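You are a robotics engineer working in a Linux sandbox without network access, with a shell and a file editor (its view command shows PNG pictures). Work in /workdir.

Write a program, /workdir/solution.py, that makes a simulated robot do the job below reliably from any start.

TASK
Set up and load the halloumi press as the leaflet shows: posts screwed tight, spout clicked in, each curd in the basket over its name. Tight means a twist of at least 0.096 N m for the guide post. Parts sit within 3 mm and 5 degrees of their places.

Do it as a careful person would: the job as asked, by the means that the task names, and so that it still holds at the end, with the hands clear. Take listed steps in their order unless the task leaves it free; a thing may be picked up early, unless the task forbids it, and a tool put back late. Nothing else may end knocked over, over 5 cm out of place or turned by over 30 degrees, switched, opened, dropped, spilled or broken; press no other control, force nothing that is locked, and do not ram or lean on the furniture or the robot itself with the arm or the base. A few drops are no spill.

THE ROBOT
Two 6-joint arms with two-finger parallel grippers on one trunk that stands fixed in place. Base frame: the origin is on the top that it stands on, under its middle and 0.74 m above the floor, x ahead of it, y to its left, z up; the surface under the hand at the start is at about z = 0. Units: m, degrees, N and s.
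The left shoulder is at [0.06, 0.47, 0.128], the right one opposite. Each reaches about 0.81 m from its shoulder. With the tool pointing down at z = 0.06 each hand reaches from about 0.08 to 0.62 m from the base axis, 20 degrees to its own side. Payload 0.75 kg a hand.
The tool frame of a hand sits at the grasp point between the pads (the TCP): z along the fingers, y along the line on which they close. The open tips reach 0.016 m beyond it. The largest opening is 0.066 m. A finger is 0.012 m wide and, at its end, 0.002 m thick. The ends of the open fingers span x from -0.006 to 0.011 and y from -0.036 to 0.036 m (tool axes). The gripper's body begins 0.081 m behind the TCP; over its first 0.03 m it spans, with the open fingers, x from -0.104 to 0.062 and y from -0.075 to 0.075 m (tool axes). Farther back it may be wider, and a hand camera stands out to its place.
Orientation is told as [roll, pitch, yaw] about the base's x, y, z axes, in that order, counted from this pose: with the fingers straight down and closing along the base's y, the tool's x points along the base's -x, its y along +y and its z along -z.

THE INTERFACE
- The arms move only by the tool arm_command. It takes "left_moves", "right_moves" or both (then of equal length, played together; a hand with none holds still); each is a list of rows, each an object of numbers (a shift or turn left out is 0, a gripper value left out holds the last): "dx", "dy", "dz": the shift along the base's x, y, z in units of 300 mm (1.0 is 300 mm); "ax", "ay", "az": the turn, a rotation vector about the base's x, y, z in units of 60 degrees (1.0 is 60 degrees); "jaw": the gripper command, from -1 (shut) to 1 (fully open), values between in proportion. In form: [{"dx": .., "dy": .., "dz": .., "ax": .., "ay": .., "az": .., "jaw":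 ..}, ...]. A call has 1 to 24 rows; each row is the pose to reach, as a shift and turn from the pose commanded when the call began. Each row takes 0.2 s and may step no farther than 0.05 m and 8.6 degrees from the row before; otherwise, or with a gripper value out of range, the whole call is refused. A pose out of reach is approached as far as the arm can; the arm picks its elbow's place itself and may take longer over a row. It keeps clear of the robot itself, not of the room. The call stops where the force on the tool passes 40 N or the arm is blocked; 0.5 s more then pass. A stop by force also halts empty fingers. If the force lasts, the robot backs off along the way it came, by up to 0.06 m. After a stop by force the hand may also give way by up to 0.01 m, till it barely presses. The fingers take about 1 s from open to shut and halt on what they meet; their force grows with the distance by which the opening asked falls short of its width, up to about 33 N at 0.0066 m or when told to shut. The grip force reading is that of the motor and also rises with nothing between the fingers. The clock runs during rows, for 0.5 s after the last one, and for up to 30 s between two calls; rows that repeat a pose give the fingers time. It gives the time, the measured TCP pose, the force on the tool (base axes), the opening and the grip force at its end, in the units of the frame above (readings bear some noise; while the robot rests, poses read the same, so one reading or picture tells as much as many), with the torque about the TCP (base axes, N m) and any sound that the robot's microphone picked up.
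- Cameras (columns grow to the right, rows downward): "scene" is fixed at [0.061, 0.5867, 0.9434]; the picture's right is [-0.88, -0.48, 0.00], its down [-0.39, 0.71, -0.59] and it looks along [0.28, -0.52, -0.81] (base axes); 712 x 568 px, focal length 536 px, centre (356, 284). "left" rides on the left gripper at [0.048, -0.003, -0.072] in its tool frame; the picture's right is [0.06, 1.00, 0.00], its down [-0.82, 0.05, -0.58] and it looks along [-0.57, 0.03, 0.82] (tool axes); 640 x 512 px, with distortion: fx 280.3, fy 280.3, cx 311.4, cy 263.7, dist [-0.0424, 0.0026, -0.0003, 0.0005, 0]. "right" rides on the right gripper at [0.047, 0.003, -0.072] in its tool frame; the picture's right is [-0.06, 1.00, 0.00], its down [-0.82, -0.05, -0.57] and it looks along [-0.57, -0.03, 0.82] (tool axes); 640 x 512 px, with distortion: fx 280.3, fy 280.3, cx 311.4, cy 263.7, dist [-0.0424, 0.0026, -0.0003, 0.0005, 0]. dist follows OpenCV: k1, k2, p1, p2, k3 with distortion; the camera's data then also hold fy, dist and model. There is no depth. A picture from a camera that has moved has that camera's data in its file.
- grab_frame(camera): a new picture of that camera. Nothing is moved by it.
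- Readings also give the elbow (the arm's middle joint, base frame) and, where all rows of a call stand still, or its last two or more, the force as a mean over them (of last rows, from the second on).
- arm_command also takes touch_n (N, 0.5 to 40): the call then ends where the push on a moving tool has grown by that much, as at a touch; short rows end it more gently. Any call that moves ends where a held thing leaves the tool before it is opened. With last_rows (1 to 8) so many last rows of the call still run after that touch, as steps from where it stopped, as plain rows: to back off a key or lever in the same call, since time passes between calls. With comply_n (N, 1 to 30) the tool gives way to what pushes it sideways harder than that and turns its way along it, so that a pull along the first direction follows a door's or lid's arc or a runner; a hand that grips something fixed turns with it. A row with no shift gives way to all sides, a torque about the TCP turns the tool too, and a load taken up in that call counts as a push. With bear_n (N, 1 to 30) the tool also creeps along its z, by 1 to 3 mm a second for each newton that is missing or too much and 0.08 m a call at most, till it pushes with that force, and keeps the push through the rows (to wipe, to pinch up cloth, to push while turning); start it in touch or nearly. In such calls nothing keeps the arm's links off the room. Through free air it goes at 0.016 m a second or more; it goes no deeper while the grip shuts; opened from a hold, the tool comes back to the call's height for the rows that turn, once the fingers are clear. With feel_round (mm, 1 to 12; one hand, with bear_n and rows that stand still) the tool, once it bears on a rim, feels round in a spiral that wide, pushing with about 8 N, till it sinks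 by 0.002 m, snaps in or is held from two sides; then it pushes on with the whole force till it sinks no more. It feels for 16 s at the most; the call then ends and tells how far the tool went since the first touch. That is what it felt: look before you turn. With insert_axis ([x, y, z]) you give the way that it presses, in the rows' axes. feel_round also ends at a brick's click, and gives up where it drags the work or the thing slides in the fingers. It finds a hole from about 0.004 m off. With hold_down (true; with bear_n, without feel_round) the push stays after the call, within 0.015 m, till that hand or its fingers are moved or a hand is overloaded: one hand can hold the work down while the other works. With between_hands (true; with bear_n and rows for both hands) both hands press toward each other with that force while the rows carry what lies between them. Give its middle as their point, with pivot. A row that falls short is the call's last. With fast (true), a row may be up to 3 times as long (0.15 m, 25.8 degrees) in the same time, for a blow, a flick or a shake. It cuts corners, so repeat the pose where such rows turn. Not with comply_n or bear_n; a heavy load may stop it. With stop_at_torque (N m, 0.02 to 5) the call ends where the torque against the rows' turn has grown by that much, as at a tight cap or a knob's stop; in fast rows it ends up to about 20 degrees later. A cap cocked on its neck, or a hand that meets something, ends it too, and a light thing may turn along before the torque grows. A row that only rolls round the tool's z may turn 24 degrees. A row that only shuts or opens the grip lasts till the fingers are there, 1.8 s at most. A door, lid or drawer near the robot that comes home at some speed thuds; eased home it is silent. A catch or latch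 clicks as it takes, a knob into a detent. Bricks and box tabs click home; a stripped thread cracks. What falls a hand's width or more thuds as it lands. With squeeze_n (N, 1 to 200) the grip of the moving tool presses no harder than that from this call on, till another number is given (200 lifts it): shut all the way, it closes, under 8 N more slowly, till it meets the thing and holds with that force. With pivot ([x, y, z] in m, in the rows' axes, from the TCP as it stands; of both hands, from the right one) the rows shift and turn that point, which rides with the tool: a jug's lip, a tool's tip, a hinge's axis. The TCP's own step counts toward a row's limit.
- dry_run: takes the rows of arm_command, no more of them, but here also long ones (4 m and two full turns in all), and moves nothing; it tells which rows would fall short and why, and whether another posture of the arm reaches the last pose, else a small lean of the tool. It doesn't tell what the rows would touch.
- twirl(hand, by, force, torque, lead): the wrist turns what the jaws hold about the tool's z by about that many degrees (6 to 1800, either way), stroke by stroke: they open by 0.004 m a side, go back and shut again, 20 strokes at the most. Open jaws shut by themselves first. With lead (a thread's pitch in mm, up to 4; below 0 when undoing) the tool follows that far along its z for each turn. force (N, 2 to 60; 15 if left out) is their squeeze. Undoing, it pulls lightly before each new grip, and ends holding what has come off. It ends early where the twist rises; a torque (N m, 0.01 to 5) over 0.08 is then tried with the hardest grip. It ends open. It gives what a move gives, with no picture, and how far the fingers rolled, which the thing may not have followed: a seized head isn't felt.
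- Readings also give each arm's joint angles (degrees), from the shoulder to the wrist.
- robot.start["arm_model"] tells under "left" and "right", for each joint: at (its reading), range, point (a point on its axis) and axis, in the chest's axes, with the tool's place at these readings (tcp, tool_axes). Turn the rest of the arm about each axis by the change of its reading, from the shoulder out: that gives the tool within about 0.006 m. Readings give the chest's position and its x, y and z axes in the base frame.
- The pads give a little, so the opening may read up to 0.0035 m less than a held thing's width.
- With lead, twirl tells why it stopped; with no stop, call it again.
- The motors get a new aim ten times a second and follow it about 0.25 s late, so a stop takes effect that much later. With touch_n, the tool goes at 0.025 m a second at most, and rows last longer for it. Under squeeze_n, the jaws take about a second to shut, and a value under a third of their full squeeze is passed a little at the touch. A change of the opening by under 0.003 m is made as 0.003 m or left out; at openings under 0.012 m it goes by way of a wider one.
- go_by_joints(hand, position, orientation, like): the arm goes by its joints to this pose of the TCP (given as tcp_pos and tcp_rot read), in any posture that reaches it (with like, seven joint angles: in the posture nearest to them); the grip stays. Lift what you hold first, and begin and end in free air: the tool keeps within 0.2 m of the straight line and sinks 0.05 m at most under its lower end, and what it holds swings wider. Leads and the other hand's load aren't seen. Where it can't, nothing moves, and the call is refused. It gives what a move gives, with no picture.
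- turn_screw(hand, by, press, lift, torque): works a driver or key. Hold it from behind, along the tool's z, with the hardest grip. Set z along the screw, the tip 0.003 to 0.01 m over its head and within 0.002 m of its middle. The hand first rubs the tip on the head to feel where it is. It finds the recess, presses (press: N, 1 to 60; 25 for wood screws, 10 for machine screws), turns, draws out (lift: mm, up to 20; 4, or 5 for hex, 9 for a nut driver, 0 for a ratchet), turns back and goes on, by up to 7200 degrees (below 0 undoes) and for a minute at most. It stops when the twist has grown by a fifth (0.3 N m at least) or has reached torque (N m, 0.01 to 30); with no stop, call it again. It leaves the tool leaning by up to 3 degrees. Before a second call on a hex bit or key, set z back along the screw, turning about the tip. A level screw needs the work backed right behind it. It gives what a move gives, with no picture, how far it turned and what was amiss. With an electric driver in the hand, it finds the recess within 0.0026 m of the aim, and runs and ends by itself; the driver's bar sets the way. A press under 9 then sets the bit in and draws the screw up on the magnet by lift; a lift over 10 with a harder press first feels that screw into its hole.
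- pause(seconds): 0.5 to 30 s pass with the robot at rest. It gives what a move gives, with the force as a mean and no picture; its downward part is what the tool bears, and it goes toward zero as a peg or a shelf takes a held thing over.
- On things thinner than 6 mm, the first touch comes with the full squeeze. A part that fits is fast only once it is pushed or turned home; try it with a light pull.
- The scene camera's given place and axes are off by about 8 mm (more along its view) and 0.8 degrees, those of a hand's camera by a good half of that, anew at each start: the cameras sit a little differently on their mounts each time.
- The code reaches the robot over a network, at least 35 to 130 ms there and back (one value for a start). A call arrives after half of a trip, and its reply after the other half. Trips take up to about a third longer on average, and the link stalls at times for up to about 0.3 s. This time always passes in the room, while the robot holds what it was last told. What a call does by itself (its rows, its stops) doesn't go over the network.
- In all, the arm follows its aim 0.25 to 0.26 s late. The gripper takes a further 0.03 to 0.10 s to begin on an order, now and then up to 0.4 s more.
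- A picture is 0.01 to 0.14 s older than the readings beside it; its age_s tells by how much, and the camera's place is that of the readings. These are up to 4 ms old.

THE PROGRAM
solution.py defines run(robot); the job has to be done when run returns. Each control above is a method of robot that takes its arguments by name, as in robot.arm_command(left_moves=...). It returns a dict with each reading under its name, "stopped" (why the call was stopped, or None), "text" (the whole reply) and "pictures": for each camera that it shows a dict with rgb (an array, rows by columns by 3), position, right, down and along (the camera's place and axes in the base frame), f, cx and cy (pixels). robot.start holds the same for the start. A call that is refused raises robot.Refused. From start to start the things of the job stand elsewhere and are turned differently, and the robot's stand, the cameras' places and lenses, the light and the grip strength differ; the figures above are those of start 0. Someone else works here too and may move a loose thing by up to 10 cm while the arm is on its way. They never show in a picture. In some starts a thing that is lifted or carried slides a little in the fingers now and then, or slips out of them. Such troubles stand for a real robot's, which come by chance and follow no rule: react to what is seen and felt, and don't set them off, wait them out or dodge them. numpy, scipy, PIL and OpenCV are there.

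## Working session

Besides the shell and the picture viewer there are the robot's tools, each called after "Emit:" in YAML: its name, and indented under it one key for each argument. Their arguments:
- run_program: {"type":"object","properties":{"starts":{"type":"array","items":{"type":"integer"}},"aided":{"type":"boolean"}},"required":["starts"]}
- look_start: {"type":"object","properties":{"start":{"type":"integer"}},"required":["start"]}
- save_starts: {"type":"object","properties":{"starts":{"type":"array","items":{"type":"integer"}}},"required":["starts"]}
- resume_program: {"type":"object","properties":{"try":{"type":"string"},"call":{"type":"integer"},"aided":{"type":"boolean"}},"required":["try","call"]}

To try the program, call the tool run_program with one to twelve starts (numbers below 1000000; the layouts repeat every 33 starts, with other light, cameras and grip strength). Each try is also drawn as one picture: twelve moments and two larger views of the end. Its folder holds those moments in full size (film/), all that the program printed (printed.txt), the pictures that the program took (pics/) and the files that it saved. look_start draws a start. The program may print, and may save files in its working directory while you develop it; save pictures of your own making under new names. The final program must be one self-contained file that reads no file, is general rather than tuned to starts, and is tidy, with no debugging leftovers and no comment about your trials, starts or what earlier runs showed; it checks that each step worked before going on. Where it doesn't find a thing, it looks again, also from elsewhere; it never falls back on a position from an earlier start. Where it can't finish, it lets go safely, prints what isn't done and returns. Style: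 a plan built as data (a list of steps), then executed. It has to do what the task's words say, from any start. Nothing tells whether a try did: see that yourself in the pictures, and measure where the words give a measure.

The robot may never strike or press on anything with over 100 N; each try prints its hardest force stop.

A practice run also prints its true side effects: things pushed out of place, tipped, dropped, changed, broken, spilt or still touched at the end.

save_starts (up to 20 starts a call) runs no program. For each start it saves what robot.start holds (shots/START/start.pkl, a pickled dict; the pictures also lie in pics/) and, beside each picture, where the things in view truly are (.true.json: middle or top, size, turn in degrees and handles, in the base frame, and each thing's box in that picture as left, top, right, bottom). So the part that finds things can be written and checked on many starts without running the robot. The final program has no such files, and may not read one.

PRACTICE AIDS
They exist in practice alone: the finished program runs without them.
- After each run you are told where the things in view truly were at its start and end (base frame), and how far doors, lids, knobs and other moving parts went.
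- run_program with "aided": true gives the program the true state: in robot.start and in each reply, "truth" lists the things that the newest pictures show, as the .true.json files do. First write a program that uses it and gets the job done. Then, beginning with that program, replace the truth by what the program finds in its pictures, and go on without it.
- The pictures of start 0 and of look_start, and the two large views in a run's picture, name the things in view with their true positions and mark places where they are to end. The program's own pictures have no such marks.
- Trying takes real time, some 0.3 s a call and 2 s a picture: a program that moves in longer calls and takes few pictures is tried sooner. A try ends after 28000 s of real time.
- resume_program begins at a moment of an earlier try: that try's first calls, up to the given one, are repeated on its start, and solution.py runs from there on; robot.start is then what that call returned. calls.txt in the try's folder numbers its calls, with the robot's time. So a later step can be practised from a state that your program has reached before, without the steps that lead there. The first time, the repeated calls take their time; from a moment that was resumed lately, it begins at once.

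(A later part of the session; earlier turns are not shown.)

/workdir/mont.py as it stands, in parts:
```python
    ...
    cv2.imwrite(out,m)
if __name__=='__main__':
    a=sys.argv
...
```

View /workdir/v/a.png

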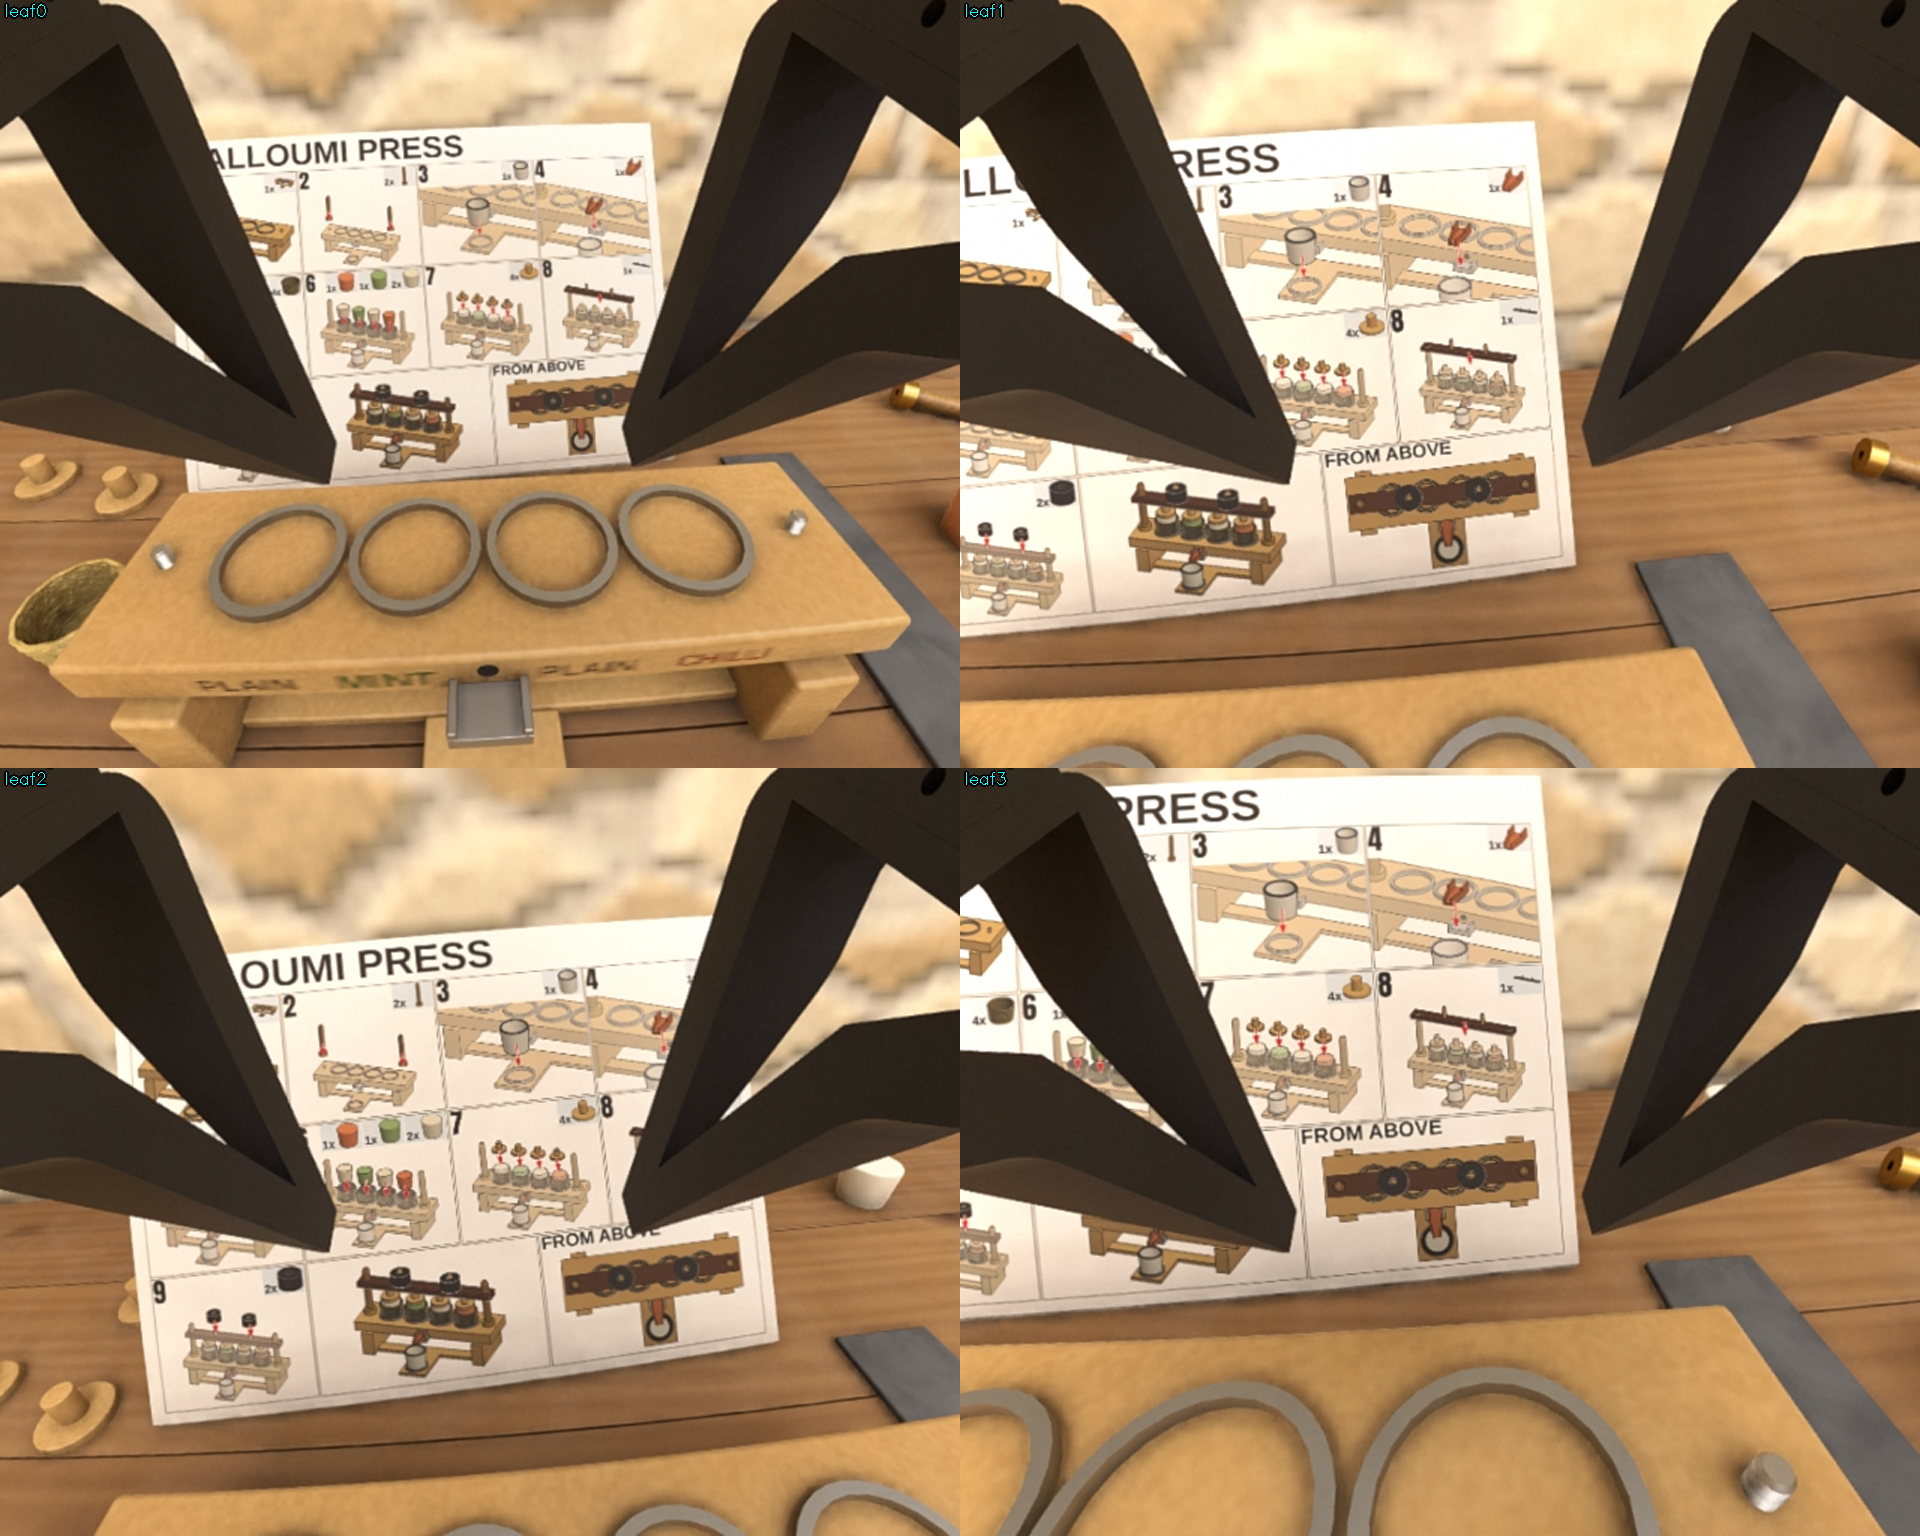

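View /workdir/v/b.png

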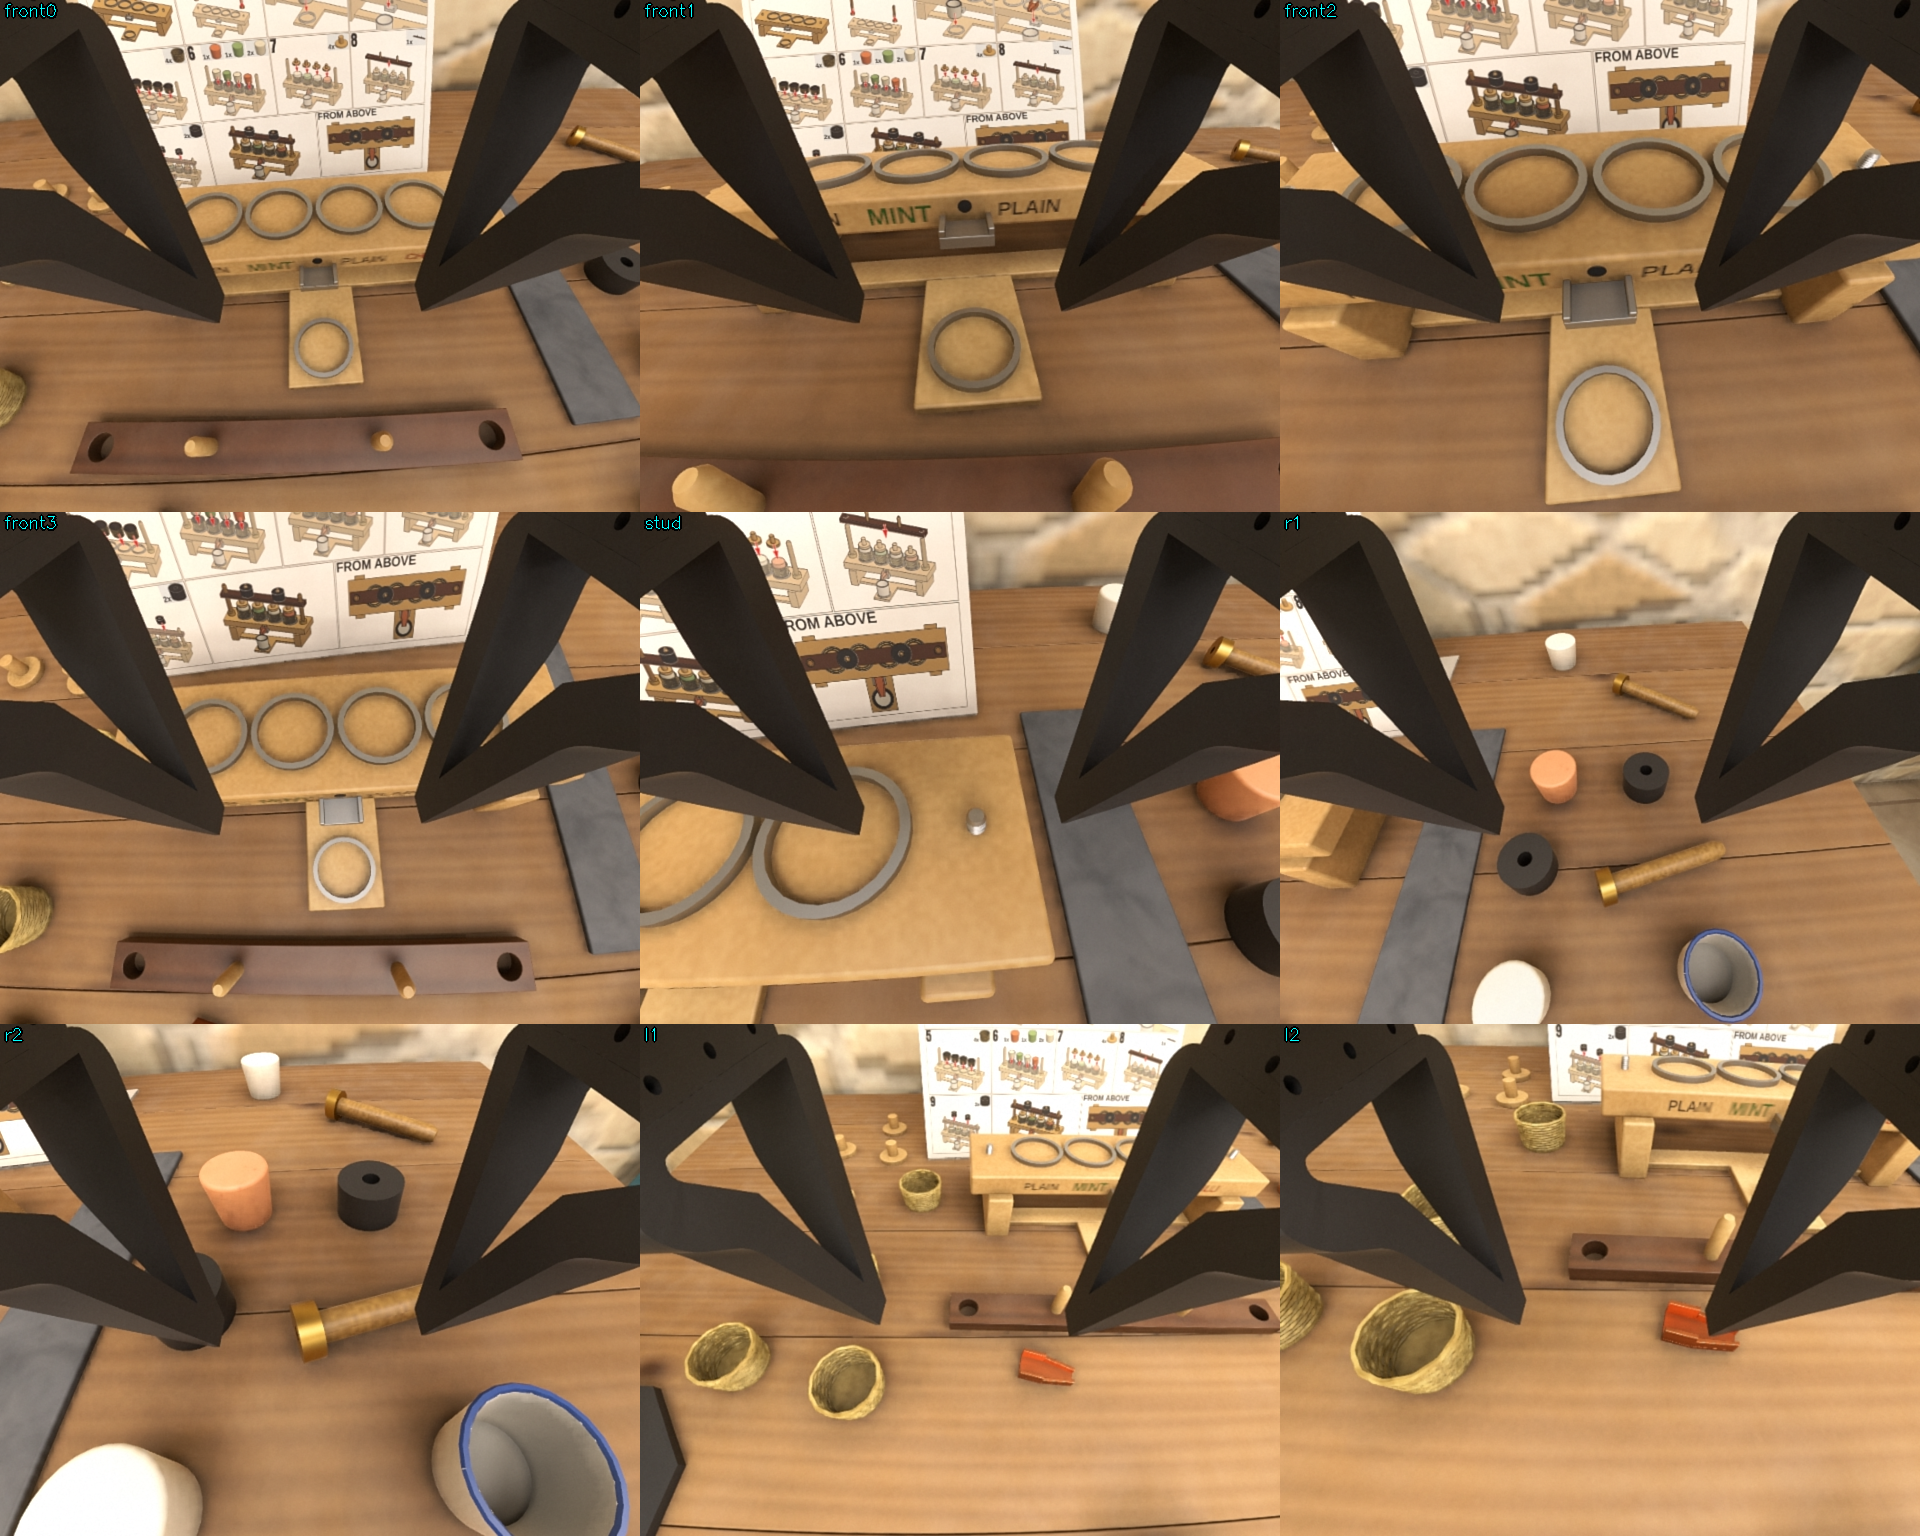

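```bash
cd /workdir; cat > devlib.py <<'EOF'
import numpy as np, time, os, pickle, cv2
from scipy.spatial.transform import Rotation as Rot
R0=np.diag([-1.,1,-1])
def rot(rpy): return Rot.from_euler('xyz',rpy,degrees=True).as_matrix()@R0
class B:
    """dead-reckoned command pose"""
    def __init__(s,robot):
        s.r=robot; s.last=robot.start; s.log=[]; s.moves=[]
        s.cmd={h:(np.array(s.last[h+'_tcp_pos']),rot([0,0,0])) for h in('left','right')}
    def pose(s,h): return np.array(s.last[h+'_tcp_pos']),rot(s.last[h+'_tcp_rot'])
    def rows(s,h,p,R):
        p0,Ra=s.cmd[h]
        d=np.array(p)-p0; w=np.degrees(Rot.from_matrix(R@Ra.T).as_rotvec())
        n=int(max(1,np.ceil(np.linalg.norm(d)/0.04),np.ceil(np.linalg.norm(w)/8)))
        return [dict(zip(['dx','dy','dz','ax','ay','az'],map(float,np.r_[d/0.3,w/60]*(i+1)/n))) for i in range(n)]
    def go(s,h,p,rpy,jaw=None,check=False,hold=0,**kw):
        R=rot(rpy) if np.ndim(rpy)==1 else rpy
        rows=s.rows(h,p,R)
        if jaw is not None: rows[0]['jaw']=jaw
        if len(rows)>24: return False
        rows=(rows+[dict(rows[-1])]*hold)[:24]
        if check:
            t=s.r.dry_run(**{h+'_moves':rows})['text']
            if 'fall short' in t: return False
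        s.last=s.r.arm_command(**{h+'_moves':rows},**kw)
        s.cmd[h]=(np.array(p,float),R)
        s.moves.append((h,s.cmd[h],{k:v for k,v in s.last.items() if k not in('pictures','truth')}))
        if s.last['stopped']: print('STOP',s.last['stopped'])
        return True
    def snap(s,c,name=''):
        r=s.r.grab_frame(camera=c)
        p=r['pictures'][c]
        s.log.append((name,c,{k:v for k,v in s.last.items() if k not in('pictures','truth')},p,r.get('truth')))
        return p
    def save(s): pickle.dump(dict(log=s.log,moves=s.moves,start=s.r.start),open('log.pkl','wb'))
EOF
cat > solution.py <<'EOF'
import sys; sys.path.insert(0,'/workdir')
from devlib import *
def run(robot):
    b=B(robot); rng=np.random.default_rng(1)
    bd=[t for t in robot.start['truth'] if t['name']=='draining board'][0]['centre'] if isinstance(robot.start['truth'],list) else None
    print(bd)
    b.go('left',[0.25,0.5,0.3],[0,0,0])
    for h,sg in(('right',-1),('left',1)):
        n=0
        while n<45:
            p=np.array([rng.uniform(0.15,bd[0]+0.05),sg*rng.uniform(-0.1,0.45),rng.uniform(0.15,0.3)])
            tgt=np.array([bd[0]+rng.uniform(-.05,.1),bd[1]+rng.uniform(-.1,.1)])-p[:2]
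            yaw=np.degrees(np.arctan2(tgt[1],tgt[0]))+rng.uniform(-25,25)
            if abs(yaw)>100: continue
            rpy=[rng.uniform(-12,12),rng.uniform(-25,20),yaw] if n%2 else [0,0,yaw]
            if not b.go(h,p,rpy,check=True,hold=2): continue
            b.snap(h); n+=1
        b.go(h,[0.25,sg*0.5,0.3],[0,0,0])
    b.snap('scene')
    b.save()
EOF
```

```text
(no output)
```

Emit:
run_program:
  starts: [0,1,2]
  aided: true

```text
start 0: the program ran to its end; ended at 249 s after 295 calls; force stops 0; side effects: none; picture: runs/005_start0/film.png
truly, at the start (base frame, m): draining board middle [0.38, -0.047, 0.048], turned -90.0 degrees; whey cup middle [0.281, -0.529, 0.023], turned 87.0 degrees; rush basket middle [0.28, 0.264, 0.018], turned 64.0 degrees; plain curd middle [0.272, -0.384, 0.022], turned 71.0 degrees; curd follower middle [0.547, 0.263, 0.015], turned 32.0 degrees; rush basket middle [0.165, 0.239, 0.018], turned 116.0 degrees; mint curd middle [0.156, -0.302, 0.022], turned -140.0 degrees; curd follower middle [0.433, 0.327, 0.015], turned -145.0 degrees; rush basket middle [0.187, 0.356, 0.018], turned -160.0 degrees; plain curd middle [0.711, -0.398, 0.022], turned -105.0 degrees; curd follower middle [0.644, 0.276, 0.015], turned -104.0 degrees; rush basket middle [0.43, 0.202, 0.018], turned 147.0 degrees; chilli curd middle [0.462, -0.403, 0.022], turned -178.0 degrees; curd follower middle [0.567, 0.356, 0.015], turned -12.0 degrees; press beam middle [0.238, -0.02, 0.028], turned -92.0 degrees; press weight middle [0.46, -0.502, 0.015], turned 145.0 degrees
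truly, at the end (base frame, m): draining board middle [0.38, -0.047, 0.048], turned -90.0 degrees; whey cup middle [0.281, -0.529, 0.023], turned 87.0 degrees; rush basket middle [0.28, 0.264, 0.018], turned 64.0 degrees; plain curd middle [0.272, -0.384, 0.022], turned 71.0 degrees; curd follower middle [0.547, 0.263, 0.015], turned 32.0 degrees; rush basket middle [0.165, 0.239, 0.018], turned 116.0 degrees; mint curd middle [0.156, -0.302, 0.022], turned -140.0 degrees; curd follower middle [0.433, 0.327, 0.015], turned -145.0 degrees; rush basket middle [0.187, 0.356, 0.018], turned -160.0 degrees; plain curd middle [0.711, -0.398, 0.022], turned -105.0 degrees; curd follower middle [0.644, 0.276, 0.015], turned -104.0 degrees; rush basket middle [0.43, 0.202, 0.018], turned 147.0 degrees; chilli curd middle [0.462, -0.403, 0.022], turned -178.0 degrees; curd follower middle [0.567, 0.356, 0.015], turned -12.0 degrees; press beam middle [0.238, -0.02, 0.028], turned -92.0 degrees; press weight middle [0.46, -0.502, 0.015], turned 145.0 degrees
[0.38, -0.047, 0.048]

start 1: the program ran to its end; ended at 235 s after 307 calls; force stops 0; side effects: none; picture: runs/005_start1/film.png
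truly, at the start (base frame, m): draining board middle [0.437, 0.057, 0.048], turned -87.0 degrees; whey cup middle [0.283, -0.1, 0.023], turned -99.0 degrees; rush basket middle [0.342, 0.306, 0.018], turned -139.0 degrees; plain curd middle [0.278, -0.189, 0.028], turned 23.0 degrees; curd follower middle [0.273, 0.394, 0.015], turned 154.0 degrees; rush basket middle [0.556, 0.487, 0.018], turned 112.0 degrees; mint curd middle [0.109, -0.135, 0.022], turned -20.0 degrees; curd follower middle [0.191, 0.302, 0.015], turned 118.0 degrees; rush basket middle [0.459, 0.32, 0.018], turned 70.0 degrees; plain curd middle [0.551, -0.199, 0.028], turned -87.0 degrees; curd follower middle [0.247, 0.496, 0.015], turned 71.0 degrees; rush basket middle [0.54, 0.295, 0.018], turned -90.0 degrees; chilli curd middle [0.713, -0.363, 0.022], turned -91.0 degrees; curd follower middle [0.663, 0.345, 0.015], turned 114.0 degrees; press beam middle [0.196, 0.036, 0.028], turned -93.0 degrees; press weight middle [0.274, -0.437, 0.015], turned 158.0 degrees
truly, at the end (base frame, m): draining board middle [0.437, 0.057, 0.048], turned -87.0 degrees; whey cup middle [0.283, -0.1, 0.023], turned -99.0 degrees; rush basket middle [0.342, 0.306, 0.018], turned -139.0 degrees; plain curd middle [0.278, -0.189, 0.028], turned 23.0 degrees; curd follower middle [0.273, 0.394, 0.015], turned 154.0 degrees; rush basket middle [0.556, 0.487, 0.018], turned 112.0 degrees; mint curd middle [0.109, -0.135, 0.022], turned -20.0 degrees; curd follower middle [0.191, 0.302, 0.015], turned 118.0 degrees; rush basket middle [0.459, 0.32, 0.018], turned 70.0 degrees; plain curd middle [0.551, -0.199, 0.028], turned -87.0 degrees; curd follower middle [0.247, 0.496, 0.015], turned 71.0 degrees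; rush basket middle [0.54, 0.295, 0.018], turned -90.0 degrees; chilli curd middle [0.713, -0.363, 0.022], turned -91.0 degrees; curd follower middle [0.663, 0.345, 0.015], turned 114.0 degrees; press beam middle [0.196, 0.036, 0.028], turned -93.0 degrees; press weight middle [0.274, -0.437, 0.015], turned 158.0 degrees
[0.437, 0.057, 0.048]

start 2: the program ran to its end; ended at 221 s after 296 calls; force stops 0; side effects: none; picture: runs/005_start2/film.png
truly, at the start (base frame, m): draining board middle [0.412, 0.011, 0.048], turned -85.0 degrees; whey cup middle [0.096, 0.039, 0.023], turned -111.0 degrees; rush basket middle [0.418, 0.259, 0.018], turned -3.0 degrees; plain curd middle [0.479, -0.259, 0.028], turned 42.0 degrees; curd follower middle [0.063, 0.262, 0.015], turned -50.0 degrees; rush basket middle [0.214, 0.263, 0.018], turned -60.0 degrees; mint curd middle [0.379, -0.5, 0.022], turned -74.0 degrees; curd follower middle [0.325, 0.335, 0.015], turned -8.0 degrees; rush basket middle [0.284, 0.418, 0.018], turned -57.0 degrees; plain curd middle [0.623, -0.315, 0.022], turned -39.0 degrees; curd follower middle [0.533, 0.438, 0.015], turned -85.0 degrees; rush basket middle [0.737, 0.246, 0.018], turned -34.0 degrees; chilli curd middle [0.308, -0.293, 0.025], turned -120.0 degrees; curd follower middle [0.64, 0.267, 0.015], turned -33.0 degrees; press beam middle [0.225, -0.004, 0.028], turned -89.0 degrees; press weight middle [0.5, -0.405, 0.015], turned 101.0 degrees
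truly, at the end (base frame, m): draining board middle [0.412, 0.011, 0.048], turned -85.0 degrees; whey cup middle [0.096, 0.039, 0.023], turned -111.0 degrees; rush basket middle [0.418, 0.259, 0.018], turned -3.0 degrees; plain curd middle [0.479, -0.259, 0.028], turned 42.0 degrees; curd follower middle [0.063, 0.262, 0.015], turned -50.0 degrees; rush basket middle [0.214, 0.263, 0.018], turned -60.0 degrees; mint curd middle [0.379, -0.5, 0.022], turned -74.0 degrees; curd follower middle [0.325, 0.335, 0.015], turned -8.0 degrees; rush basket middle [0.284, 0.418, 0.018], turned -57.0 degrees; plain curd middle [0.623, -0.315, 0.022], turned -39.0 degrees; curd follower middle [0.533, 0.438, 0.015], turned -85.0 degrees; chilli curd middle [0.308, -0.293, 0.025], turned -120.0 degrees; curd follower middle [0.64, 0.267, 0.015], turned -33.0 degrees; press beam middle [0.225, -0.004, 0.028], turned -89.0 degrees; press weight middle [0.5, -0.405, 0.015], turned 101.0 degrees; press weight middle [0.256, -0.37, 0.015], turned -170.0 degrees
[0.412, 0.011, 0.048]
```

```bash
cd /workdir; cat > kin.py <<'EOF'
import numpy as np
from scipy.spatial.transform import Rotation as Rot
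R0=np.diag([-1.,1,-1])
def rot(rpy): return Rot.from_euler('xyz',rpy,degrees=True).as_matrix()@R0
def rv(w): return Rot.from_rotvec(w).as_matrix()
def logr(R): return Rot.from_matrix(R).as_rotvec()
J6=[0,1,3,4,5,6]
class Chain:
    def __init__(s,m,chest):
        s.at=np.radians(m['at'])[J6]; s.pt=np.array(m['point'])[J6]+chest; s.ax=np.array(m['axis'])[J6]
        s.ax/=np.linalg.norm(s.ax,axis=1)[:,None]
        s.tcp=np.array(m['tcp'])+chest
        U,_,V=np.linalg.svd(np.array(m['tool_axes']).T); s.R=U@V
    def fk(s,q):
        R=np.eye(3); t=np.zeros(3); P=[];A=[]
        for i in range(6):
            p=R@s.pt[i]+t; a=R@s.ax[i]; P.append(p);A.append(a)
            Q=rv(a*(q[i]-s.at[i])); R=Q@R; t=Q@(t-p)+p
        return R@s.tcp+t,R@s.R,np.array(P),np.array(A)
    def jac(s,q):
        p,R,P,A=s.fk(q); return np.vstack([np.cross(A,p-P).T,A.T])
    def ik(s,p,R,q):
        q=q.copy()
        for _ in range(20):
            p0,Ra,P,A=s.fk(q); e=np.r_[p-p0,logr(R@Ra.T)]
            if np.abs(e).max()<1e-7:break
            q+=np.linalg.solve(np.vstack([np.cross(A,p0-P).T,A.T]),e)
        return q
EOF
cat > an1.py <<'EOF'
from kin import *
import pickle
np.set_printoptions(precision=2,suppress=True,linewidth=160)
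for s in range(3):
    D=pickle.load(open(f'runs/005_start{s}/log.pkl','rb'))
    st=D['start']
    for h in('right','left'):
        C=Chain(st['arm_model'][h],np.array([0,0,0.128]))
        if s==0:
            p,R,P,A=C.fk(np.zeros(6)); print(np.round(P,4).tolist(),np.round(A,3).tolist(),p.round(4).tolist(),R.round(3).tolist())
        E=[];X=[];qp=C.at;dq=[];F=[]
        for hh,(pc,Rc),r in D['moves']:
            if hh!=h: continue
            q=np.radians(r[h+'_joint angles'])[J6]
            p,R,_,_=C.fk(q)
            F.append(np.r_[(p-r[h+'_tcp_pos'])*1e3,np.degrees(logr(R@rot(r[h+'_tcp_rot']).T))])
            q=C.ik(np.array(r[h+'_tcp_pos']),rot(r[h+'_tcp_rot']),q)
            qc=C.ik(pc,Rc,q)
            E.append(np.degrees(q-qc)); dq.append(np.degrees(q-qp)); qp=q; X.append(q)
        E=np.array(E);dq=np.array(dq)
        print(s,h,'fk err',np.mean(F,0),np.std(F,0))
        for j in range(6):
            a=E[dq[:,j]>3,j];c=E[dq[:,j]<-3,j]
            print('  j',j,'up %.2f+-%.2f down %.2f+-%.2f'%(np.median(a),a.std(),np.median(c),c.std()))
EOF
python3 an1.py
```

```text
[[0.06, -0.47, 0.08], [0.06, -0.47, 0.128], [0.1195, -0.47, 0.428], [0.1195, -0.47, 0.6281], [0.1195, -0.47, 0.728], [0.1196, -0.47, 0.8328]] [[0.0, 0.0, 1.0], [-0.0, 1.0, 0.0], [-0.0, 1.0, -0.0], [0.0, -0.0, 1.0], [-0.0, 1.0, -0.0], [-0.0, 0.0, 1.0]] [0.1195, -0.47, 0.9278] [[1.0, -0.001, -0.001], [0.001, 1.0, 0.0], [0.001, -0.0, 1.0]]
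0 right fk err [ 0.03 -0.13 -0.04 -0.01 -0.   -0.02] [0.21 0.21 0.26 0.05 0.05 0.05]
  j 0 up -0.25+-0.13 down 0.31+-0.16
  j 1 up 0.47+-0.50 down 0.58+-0.41
  j 2 up -1.17+-0.34 down -0.60+-0.72
  j 3 up -0.12+-0.22 down 0.09+-0.14
  j 4 up 1.53+-0.36 down 1.57+-0.20
  j 5 up -0.69+-0.22 down -0.04+-0.31
[[0.06, 0.47, 0.08], [0.06, 0.47, 0.128], [0.1195, 0.47, 0.428], [0.1196, 0.47, 0.628], [0.1195, 0.47, 0.728], [0.1195, 0.47, 0.8328]] [[0.0, 0.0, -1.0], [-0.0, 1.0, 0.0], [-0.0, 1.0, 0.0], [-0.0, 0.0, -1.0], [-0.0, 1.0, -0.0], [0.0, -0.0, -1.0]] [0.1194, 0.47, 0.9278] [[1.0, 0.001, -0.001], [-0.001, 1.0, 0.0], [0.001, -0.0, 1.0]]
0 left fk err [-0.01 -0.01 -0.   -0.   -0.    0.  ] [0.25 0.19 0.25 0.05 0.04 0.05]
  j 0 up -0.17+-0.21 down -0.09+-0.19
  j 1 up 0.22+-0.96 down 0.86+-0.59
  j 2 up -1.64+-0.47 down -0.94+-1.75
  j 3 up 0.06+-0.17 down 0.20+-0.16
  j 4 up 2.01+-0.72 down 2.09+-0.25
  j 5 up -0.59+-0.35 down -0.16+-0.40
1 right fk err [-0.02  0.09 -0.04 -0.01  0.01  0.02] [0.19 0.23 0.3  0.04 0.05 0.04]
  j 0 up -0.48+-0.25 down 0.03+-0.70
  j 1 up 0.09+-0.36 down 0.60+-0.27
  j 2 up -1.21+-0.47 down -0.47+-0.61
  j 3 up 0.09+-0.30 down 0.34+-0.18
  j 4 up 1.38+-0.40 down 1.63+-0.43
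  j 5 up -0.94+-0.32 down -0.15+-0.68
1 left fk err [-0.04  0.   -0.04 -0.01  0.01 -0.01] [0.21 0.21 0.26 0.05 0.05 0.05]
  j 0 up -0.35+-0.16 down 0.14+-0.25
  j 1 up 0.39+-0.78 down 0.48+-0.52
  j 2 up -1.14+-0.39 down -0.91+-1.37
  j 3 up -0.01+-0.14 down 0.09+-0.14
  j 4 up 1.43+-0.73 down 1.65+-0.21
  j 5 up -0.49+-0.34 down 0.03+-0.32
2 right fk err [-0.01 -0.04  0.07  0.   -0.   -0.  ] [0.23 0.19 0.27 0.05 0.06 0.06]
  j 0 up -0.19+-0.20 down 0.10+-0.22
  j 1 up 0.27+-0.83 down 0.68+-0.52
  j 2 up -1.50+-0.53 down -0.65+-1.40
  j 3 up -0.04+-0.30 down 0.28+-0.19
  j 4 up 1.78+-0.68 down 1.83+-0.40
  j 5 up -0.97+-0.40 down -0.24+-0.42
2 left fk err [ 0.03  0.01 -0.01 -0.    0.   -0.  ] [0.2  0.16 0.25 0.05 0.04 0.04]
  j 0 up -0.15+-0.23 down 0.26+-0.26
  j 1 up 0.52+-1.00 down 0.81+-0.57
  j 2 up -1.19+-0.42 down -0.82+-1.65
  j 3 up -0.22+-0.18 down 0.05+-0.16
  j 4 up 1.38+-0.88 down 1.56+-0.28
  j 5 up -0.41+-0.40 down 0.17+-0.30
```

```bash
cd /workdir; cat >> kin.py <<'EOF'

def Rz(a): c,s=np.cos(a),np.sin(a); return np.array([[c,-s,0],[s,c,0],[0,0,1]])
def Ry(a): c,s=np.cos(a),np.sin(a); return np.array([[c,0,s],[0,1,0],[-s,0,c]])
LINK=np.array([[0,0,0],[0,0,0],[0.05955,0,0.3],[0,0,0.2],[0,0,0.1],[0,0,0.1047]]); TIP=0.095
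SG={'right':np.ones(6),'left':np.array([-1,1,1,-1,1,-1.])}
BASE={'right':np.array([0.06,-0.47,0.128]),'left':np.array([0.06,0.47,0.128])}
def fk(q,h):
    R=np.eye(3); p=BASE[h].copy(); P=[];A=[];Rs=[]
    for i in range(6):
        p=p+R@LINK[i]; y=i in(1,2,4)
        P.append(p);A.append(R[:,1] if y else R[:,2])
        R=R@(Ry(q[i]) if y else Rz(q[i])); Rs.append(R)
    return p+R[:,2]*TIP,R,np.array(P),np.array(A),Rs
def ik(p,R,q,h):
    q=q.copy()
    for _ in range(30):
        p0,Ra,P,A,_=fk(q,h); e=np.r_[p-p0,logr(R@Ra.T)]
        if np.abs(e).max()<1e-7:break
        q+=np.linalg.solve(np.vstack([np.cross(A,p0-P).T,A.T]),e)
    return q
def readq(r,h):
    return ik(np.array(r[h+'_tcp_pos']),rot(r[h+'_tcp_rot']),np.radians(r[h+'_joint angles'])[J6]*SG[h],h)
MASS=[(1,0.79,[0.02,0,0.22]),(2,0.32,[0,0,0.1]),(3,0.41,[0,0,0.05]),(4,0.115,[0,0,0.047]),(5,0.6,[-0.015,0,0.0])]
def grav(q,h):
    p,R,P,A,Rs=fk(q,h); t=np.zeros(6)
    for l,m,c in MASS:
        x=P[l]+Rs[l]@np.array(c)
        for j in range(l+1): t[j]+=A[j]@np.cross(x-P[j],[0,0,-9.81*m])
    return t
EOF
cat > an2.py <<'EOF'
from kin import *
import pickle
from scipy.optimize import least_squares
np.set_printoptions(precision=2,suppress=True,linewidth=160)
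for s in range(3):
    D=pickle.load(open(f'runs/005_start{s}/log.pkl','rb'))
    st=D['start']
    for h in('right','left'):
        M=[(c,readq(r,h),r) for hh,c,r in D['moves'] if hh==h]
        Q=np.array([m[1] for m in M]); G=np.array([grav(q,h) for q in Q])
        dq=np.diff(np.vstack([readq(st,h),Q]),axis=0)
        def res(x,full=False):
            QC=np.array([ik(c[0]+x[:3]*1e-3,rv(x[3:6]*1e-2)@c[1] if 0 else c[1]@rv(x[3:6]*1e-2),q,h) for c,q,r in M])
            E=np.degrees(Q-QC)
            out=[];co=[]
            for j in range(6):
                A=np.c_[np.sign(dq[:,j]),G[:,j]]
                w=np.abs(dq[:,j])>0.03
                c=np.linalg.lstsq(A[w],E[w,j],rcond=None)[0]; co.append(c); out.append((E[:,j]-A@c)*w)
            if full: return np.array(out).T,np.array(co),E
            return np.ravel(out)
        o=least_squares(res,np.zeros(6),loss='soft_l1',f_scale=0.1)
        r,co,E=res(o.x,True)
        print(s,h,'off',o.x,'rms',r.std(0),'mad',np.median(np.abs(r),0),'\n  fric',co[:,0],'sag',co[:,1])
        if s==0 and h=='right':
            for e,d,g in list(zip(E,dq,G))[:25]: print(e,np.degrees(d).round(0),g[[1,2,4]])
EOF
python3 an2.py
```

```text
0 right off [-0.45  0.08  7.18 -0.09  0.05 -0.75] rms [0.14 0.27 0.28 0.13 0.17 0.21] mad [0.1  0.14 0.17 0.08 0.12 0.16] 
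  fric [-0.26 -0.36 -0.39 -0.04 -0.03 -0.32] sag [ 0.    0.12  0.17  0.64  0.93 -0.08]
[ 0.12  0.77 -0.23  0.09  0.39  0.11] [-39. -30.  48.   0. -18. -97.] [2.18 3.42 0.05]
[-0.08  0.7  -0.12 -0.03  0.13 -0.02] [ 30. -12.   5.  -6.  -7.  41.] [1.17 3.66 0.24]
[-0.33  0.84  0.32 -0.11  0.32 -0.21] [ 12.  72. -94.   6.  36.   8.] [7.8  3.32 0.07]
[-0.37  1.66  0.3  -0.14 -0.08 -0.38] [  1. -11.  31.  10. -19.  70.] [7.01 3.43 0.  ]
[-0.05  0.81 -0.1   0.07  0.35 -0.1 ] [ -41.  -41.   54.  -10.  -14. -112.] [2.84 3.37 0.05]
[-0.37 -0.07  1.31  0.19 -0.38  0.25] [ 11.   4. -19.  -7.  19. -19.] [ 3.28  3.4  -0.02]
[-0.58  0.48  0.09 -0.   -0.08 -0.7 ] [ 16. -23.  15.   7.   3.  42.] [1.   3.46 0.08]
[ 0.4   0.03  1.28  0.26 -0.46  0.48] [ -3.  39. -38.  -9.  17. -31.] [ 4.75  3.23 -0.16]
[-0.3   1.05  0.24  0.09  0.3  -0.27] [ 28.  -8.   6.   9. -15. 104.] [4.08 3.4  0.03]
[ 0.35  0.34  0.73 -0.31  0.    0.57] [ -64.  -13.   16.   16.   -7. -113.] [2.8  3.46 0.07]
[-0.39 -0.    0.68 -0.02 -0.05 -0.56] [ 59.  -4.  15. -16.  -8.  79.] [2.37 3.49 0.07]
[ 0.04  0.47  0.77 -0.27  0.11  0.42] [-37.  29. -42.  18.  14. -74.] [5.34 3.4  0.03]
[-0.08  0.25  0.9  -0.11  0.14 -0.54] [ 35.  -2.   5. -18.  -4.  58.] [5.17 3.48 0.07]
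[ 0.19  0.36  1.03  0.18 -0.04 -0.14] [ -5.  25. -30.  -9.  13.  98.] [ 7.19  3.22 -0.13]
[ 0.27  1.28 -0.16  0.03  0.06  0.38] [  -0.  -38.   37.    9.   -7. -110.] [3.71 3.42 0.07]
[-0.03  0.66  0.14 -0.08  0.19 -0.15] [-52. -20.  28.  15. -22. -63.] [1.81 3.59 0.17]
[-0.12  0.09  0.83 -0.24  0.22 -0.03] [ 28.  10.   1. -15.   2.  54.] [2.73 3.47 0.07]
[-0.28  0.49  0.87  0.25  0.22 -0.37] [ 17.  46. -59. -10.  12.  51.] [7.3  3.47 0.07]
[ 0.45  0.34  0.11  0.05 -0.23  0.47] [-13. -62.  68.  10.  -6. -64.] [1.16 3.5  0.08]
[-0.31  0.36  1.1   0.09  0.15 -0.38] [ 25.  46. -46.  -2.  -9.  74.] [5.98 3.59 0.16]
[ 0.29  0.4   1.11 -0.24 -0.17 -0.41] [-7.  5. -7.  2. 13. 30.] [6.28 3.43 0.  ]
[ 0.48  0.74  0.17 -0.27 -0.03  0.8 ] [-11. -50.  65.  -5. -32. -90.] [1.39 3.6  0.26]
[-0.36  0.25  1.25 -0.23 -0.25 -0.28] [ 12.  48. -75.   5.  44.   5.] [6.12 3.4  0.07]
[ 0.31  0.45  1.07 -0.04  0.1  -0.3 ] [ -1.  15. -23.  11.   8.  98.] [ 7.17  3.17 -0.01]
[ 0.26  1.3  -0.07  0.21  0.33  0.04] [  -9.  -34.   70.  -10.  -35. -125.] [4.15 3.37 0.05]
0 left off [-1.49  3.04  9.98 -0.4  -0.01  0.52] rms [0.18 0.4  0.58 0.21 0.35 0.24] mad [0.14 0.13 0.23 0.26 0.21 0.2 ] 
  fric [-0.2  -0.51 -0.24 -0.16 -0.11 -0.27] sag [ 0.    0.2   0.02 -0.52  0.73  5.39]
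1 right off [-1.18 -1.64  8.11 -0.52 -0.27 -0.51] rms [0.29 0.26 0.43 0.14 0.27 0.37] mad [0.13 0.11 0.26 0.09 0.18 0.17] 
  fric [-0.38 -0.37 -0.36 -0.1  -0.04 -0.45] sag [ 0.    0.13  0.13  1.08  0.63 -0.02]
1 left off [ 0.04  0.53  8.13  0.09 -0.19  0.28] rms [0.21 0.38 0.38 0.11 0.2  0.24] mad [0.11 0.32 0.29 0.05 0.11 0.09] 
  fric [-0.27 -0.28 -0.38 -0.02 -0.04 -0.34] sag [ 0.    0.1   0.21  0.95  0.34 -3.11]
2 right off [ 0.41  0.13  0.84 -0.11  0.9  -0.83] rms [0.27 0.38 0.5  0.29 0.62 0.31] mad [0.14 0.29 0.39 0.18 0.7  0.19] 
  fric [-0.07 -0.26 -0.44 -0.26  0.11 -0.19] sag [ 0.    0.05 -0.13 -0.77  8.03 31.44]
2 left off [-0.86  0.27  6.41 -0.16  0.25  0.52] rms [0.24 0.34 0.53 0.15 0.32 0.27] mad [0.15 0.19 0.29 0.08 0.2  0.15] 
  fric [-0.23 -0.35 -0.26 -0.14 -0.02 -0.29] sag [ 0.    0.16  0.09 -0.11  1.13 -3.73]
```

```bash
cd /workdir; cat > sfm.py <<'EOF'
from kin import *
import pickle, cv2, sys
import scipy.sparse as sp, scipy.sparse.linalg as spl
def camK(p): return np.array([[p['f'],0,p['cx']],[0,p['fy'],p['cy']],[0,0,1]]),np.array(p['dist'])
def camR(p):
    U,_,V=np.linalg.svd(np.c_[p['right'],p['down'],p['along']]); return U@V
def skew(v):
    z=np.zeros(len(v)); return np.stack([np.c_[z,-v[:,2],v[:,1]],np.c_[v[:,2],z,-v[:,0]],np.c_[-v[:,1],v[:,0],z]],1)
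def sfm(L):
    n=len(L); masks={}
    for h in set(l[1] for l in L):
        mx=np.percentile([l[3]['rgb'].max(2) for l in L if l[1]==h],80,axis=0)
        masks[h]=cv2.erode((mx>95).astype(np.uint8),np.ones((11,11)))*255
    sift=cv2.SIFT_create(1500,contrastThreshold=0.02,enable_precise_upscale=True)
    K=[];De=[]
    for l in L:
        k,d=sift.detectAndCompute(cv2.cvtColor(l[3]['rgb'],cv2.COLOR_RGB2GRAY),masks[l[1]])
        K.append(cv2.undistortPoints(np.array([x.pt for x in k])[:,None],*camK(l[3]))[:,0]); De.append(np.sqrt(d/d.sum(1,keepdims=True)).astype(np.float32))
    C0=np.array([l[3]['position'] for l in L]); Rr=np.array([camR(l[3]) for l in L])
    par={}
    def find(a):
        while par.setdefault(a,a)!=a: par[a]=par[par[a]]; a=par[a]
        return a
    done=set()
    for i in range(n):
        d=np.linalg.norm(C0-C0[i],axis=1)+0.2*np.linalg.norm(Rr[:,:,2]-Rr[i,:,2],axis=1)
        for j in np.argsort(d)[1:17]:
            if (j,i) in done: continue
            done.add((i,j))
            S=De[i]@De[j].T; a=S.argmax(1); b=S.argmax(0); s2=np.partition(S,-2,axis=1)
            ok=(b[a]==np.arange(len(a)))&(np.sqrt(2-2*s2[:,-1].clip(0,1))<0.8*np.sqrt(2-2*s2[:,-2].clip(0,1)))
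            I=np.where(ok)[0];Jx=a[I]
            if len(I)<15: continue
            E,m=cv2.findEssentialMat(K[i][I],K[j][Jx],np.eye(3),cv2.USAC_MAGSAC,0.999,0.8/280)
            if m is None or m.sum()<15: continue
            for u,v in zip(I[m[:,0]>0],Jx[m[:,0]>0]): par[find((i,u))]=find((j,v))
    T={}
    for k in list(par): T.setdefault(find(k),[]).append(k)
    T=[t for t in T.values() if len(t)>=3 and len(set(a for a,_ in t))==len(t)]
    ci=np.array([a for t in T for a,_ in t]); pi=np.array([k for k,t in enumerate(T) for _ in t]); uv=np.array([K[a][b] for t in T for a,b in t])
    C=C0.copy();R=Rr.copy()
    def tri():
        d=np.einsum('nij,nj->ni',R[ci],np.c_[uv,np.ones(len(uv))]); d/=np.linalg.norm(d,axis=1)[:,None]
        M=np.eye(3)-d[:,:,None]*d[:,None]; A=np.zeros((len(T),3,3));b=np.zeros((len(T),3))
        np.add.at(A,pi,M); np.add.at(b,pi,np.einsum('nij,nj->ni',M,C[ci]))
        return np.linalg.solve(A+1e-9*np.eye(3),b[...,None])[...,0]
    X=tri()
    for it,sc in enumerate([20,20,10,10,5,5,3,2,2,1,1,1,.6,.6,.6,.6,.5,.5,.5,.5]):
        if it in(3,6,9): X=tri()
        Y=np.einsum('nji,nj->ni',R[ci],X[pi]-C[ci]); z=Y[:,2].clip(0.02)
        r=(Y[:,:2]/z[:,None]-uv)*280; e=np.linalg.norm(r,axis=1)
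        w=1/(1+(e/sc)**2)*(Y[:,2]>0.04)*(Y[:,2]<1.5); w=np.sqrt(w)
        Jp=np.zeros((len(z),2,3)); Jp[:,0,0]=Jp[:,1,1]=1/z; Jp[:,:,2]=-Y[:,:2]/z[:,None]**2; Jp*=280*w[:,None,None]
        JX=Jp@R[ci].transpose(0,2,1); Jw=JX@skew(X[pi]-C[ci])
        Jall=np.concatenate([-JX,Jw,JX],2)
        cols=np.concatenate([ci[:,None]*6+np.arange(6),n*6+pi[:,None]*3+np.arange(3)],1)
        Jm=sp.csr_matrix((Jall.ravel(),(np.repeat(np.arange(2*len(z)),9),np.repeat(cols[:,None],2,1).ravel())),shape=(2*len(z),n*6+3*len(T)))
        H=(Jm.T@Jm).tocsr(); g=Jm.T@(r*w[:,None]).ravel()
        pw=np.tile(np.r_[[1/0.02**2]*3,[1/0.1**2]*3],n)*max(sc**2,0.25)
        g[:n*6]+=pw*np.c_[C-C0,Rot.from_matrix(R@Rr.transpose(0,2,1)).as_rotvec()].ravel()
        Hcc=H[:n*6,:n*6].toarray()+np.diag(pw); Hcp=H[:n*6,n*6:]
        Bk=np.zeros((len(T),3,3)); np.add.at(Bk,pi,JX.transpose(0,2,1)@JX)
        Bi=sp.bsr_matrix((np.linalg.inv(Bk+np.eye(3)*100),np.arange(len(T)),np.arange(len(T)+1))).tocsr()
        W=Hcp@Bi; dc=-np.linalg.solve(Hcc-(W@Hcp.T).toarray(),g[:n*6]-W@g[n*6:]); dp=-Bi@(g[n*6:]+Hcp.T@dc)
        dc=dc.reshape(-1,6); C+=dc[:,:3]; R=Rot.from_rotvec(dc[:,3:]).as_matrix()@R; X+=dp.reshape(-1,3)
    cnt=np.bincount(ci[e<1],minlength=n)
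    print('tracks',len(T),'median err',np.median(e),'inl',(e<1).mean(),'min obs',np.sort(cnt)[:8])
    good=np.bincount(pi[e<1],minlength=len(T))>=4
    return dict(C=C,R=R,X=X[good],cnt=cnt,C0=C0,Rr=Rr,ci=ci,pi=pi,uv=uv,e=e,Xall=X)
if __name__=='__main__':
    for d in sys.argv[1:]:
        L=[l for l in pickle.load(open(d+'/log.pkl','rb'))['log'] if l[1]!='scene']
        pickle.dump(sfm(L),open(d+'/sfm.pkl','wb'))
EOF
time python3 sfm.py runs/005_start[012]
```

```text
tracks 4669 median err 0.2738429816578902 inl 0.8423640167364017 min obs [ 50  55  96 107 133 136 142 147]
tracks 4044 median err 0.2882047438151274 inl 0.8383202295338525 min obs [ 61  78  78  82  83  94 105 113]
tracks 4453 median err 0.2720989650320219 inl 0.8470143779342723 min obs [ 28  64  73  99 107 110 124 133]
real	1m9.854s
user	2m2.230s
sys	0m0.502s
```

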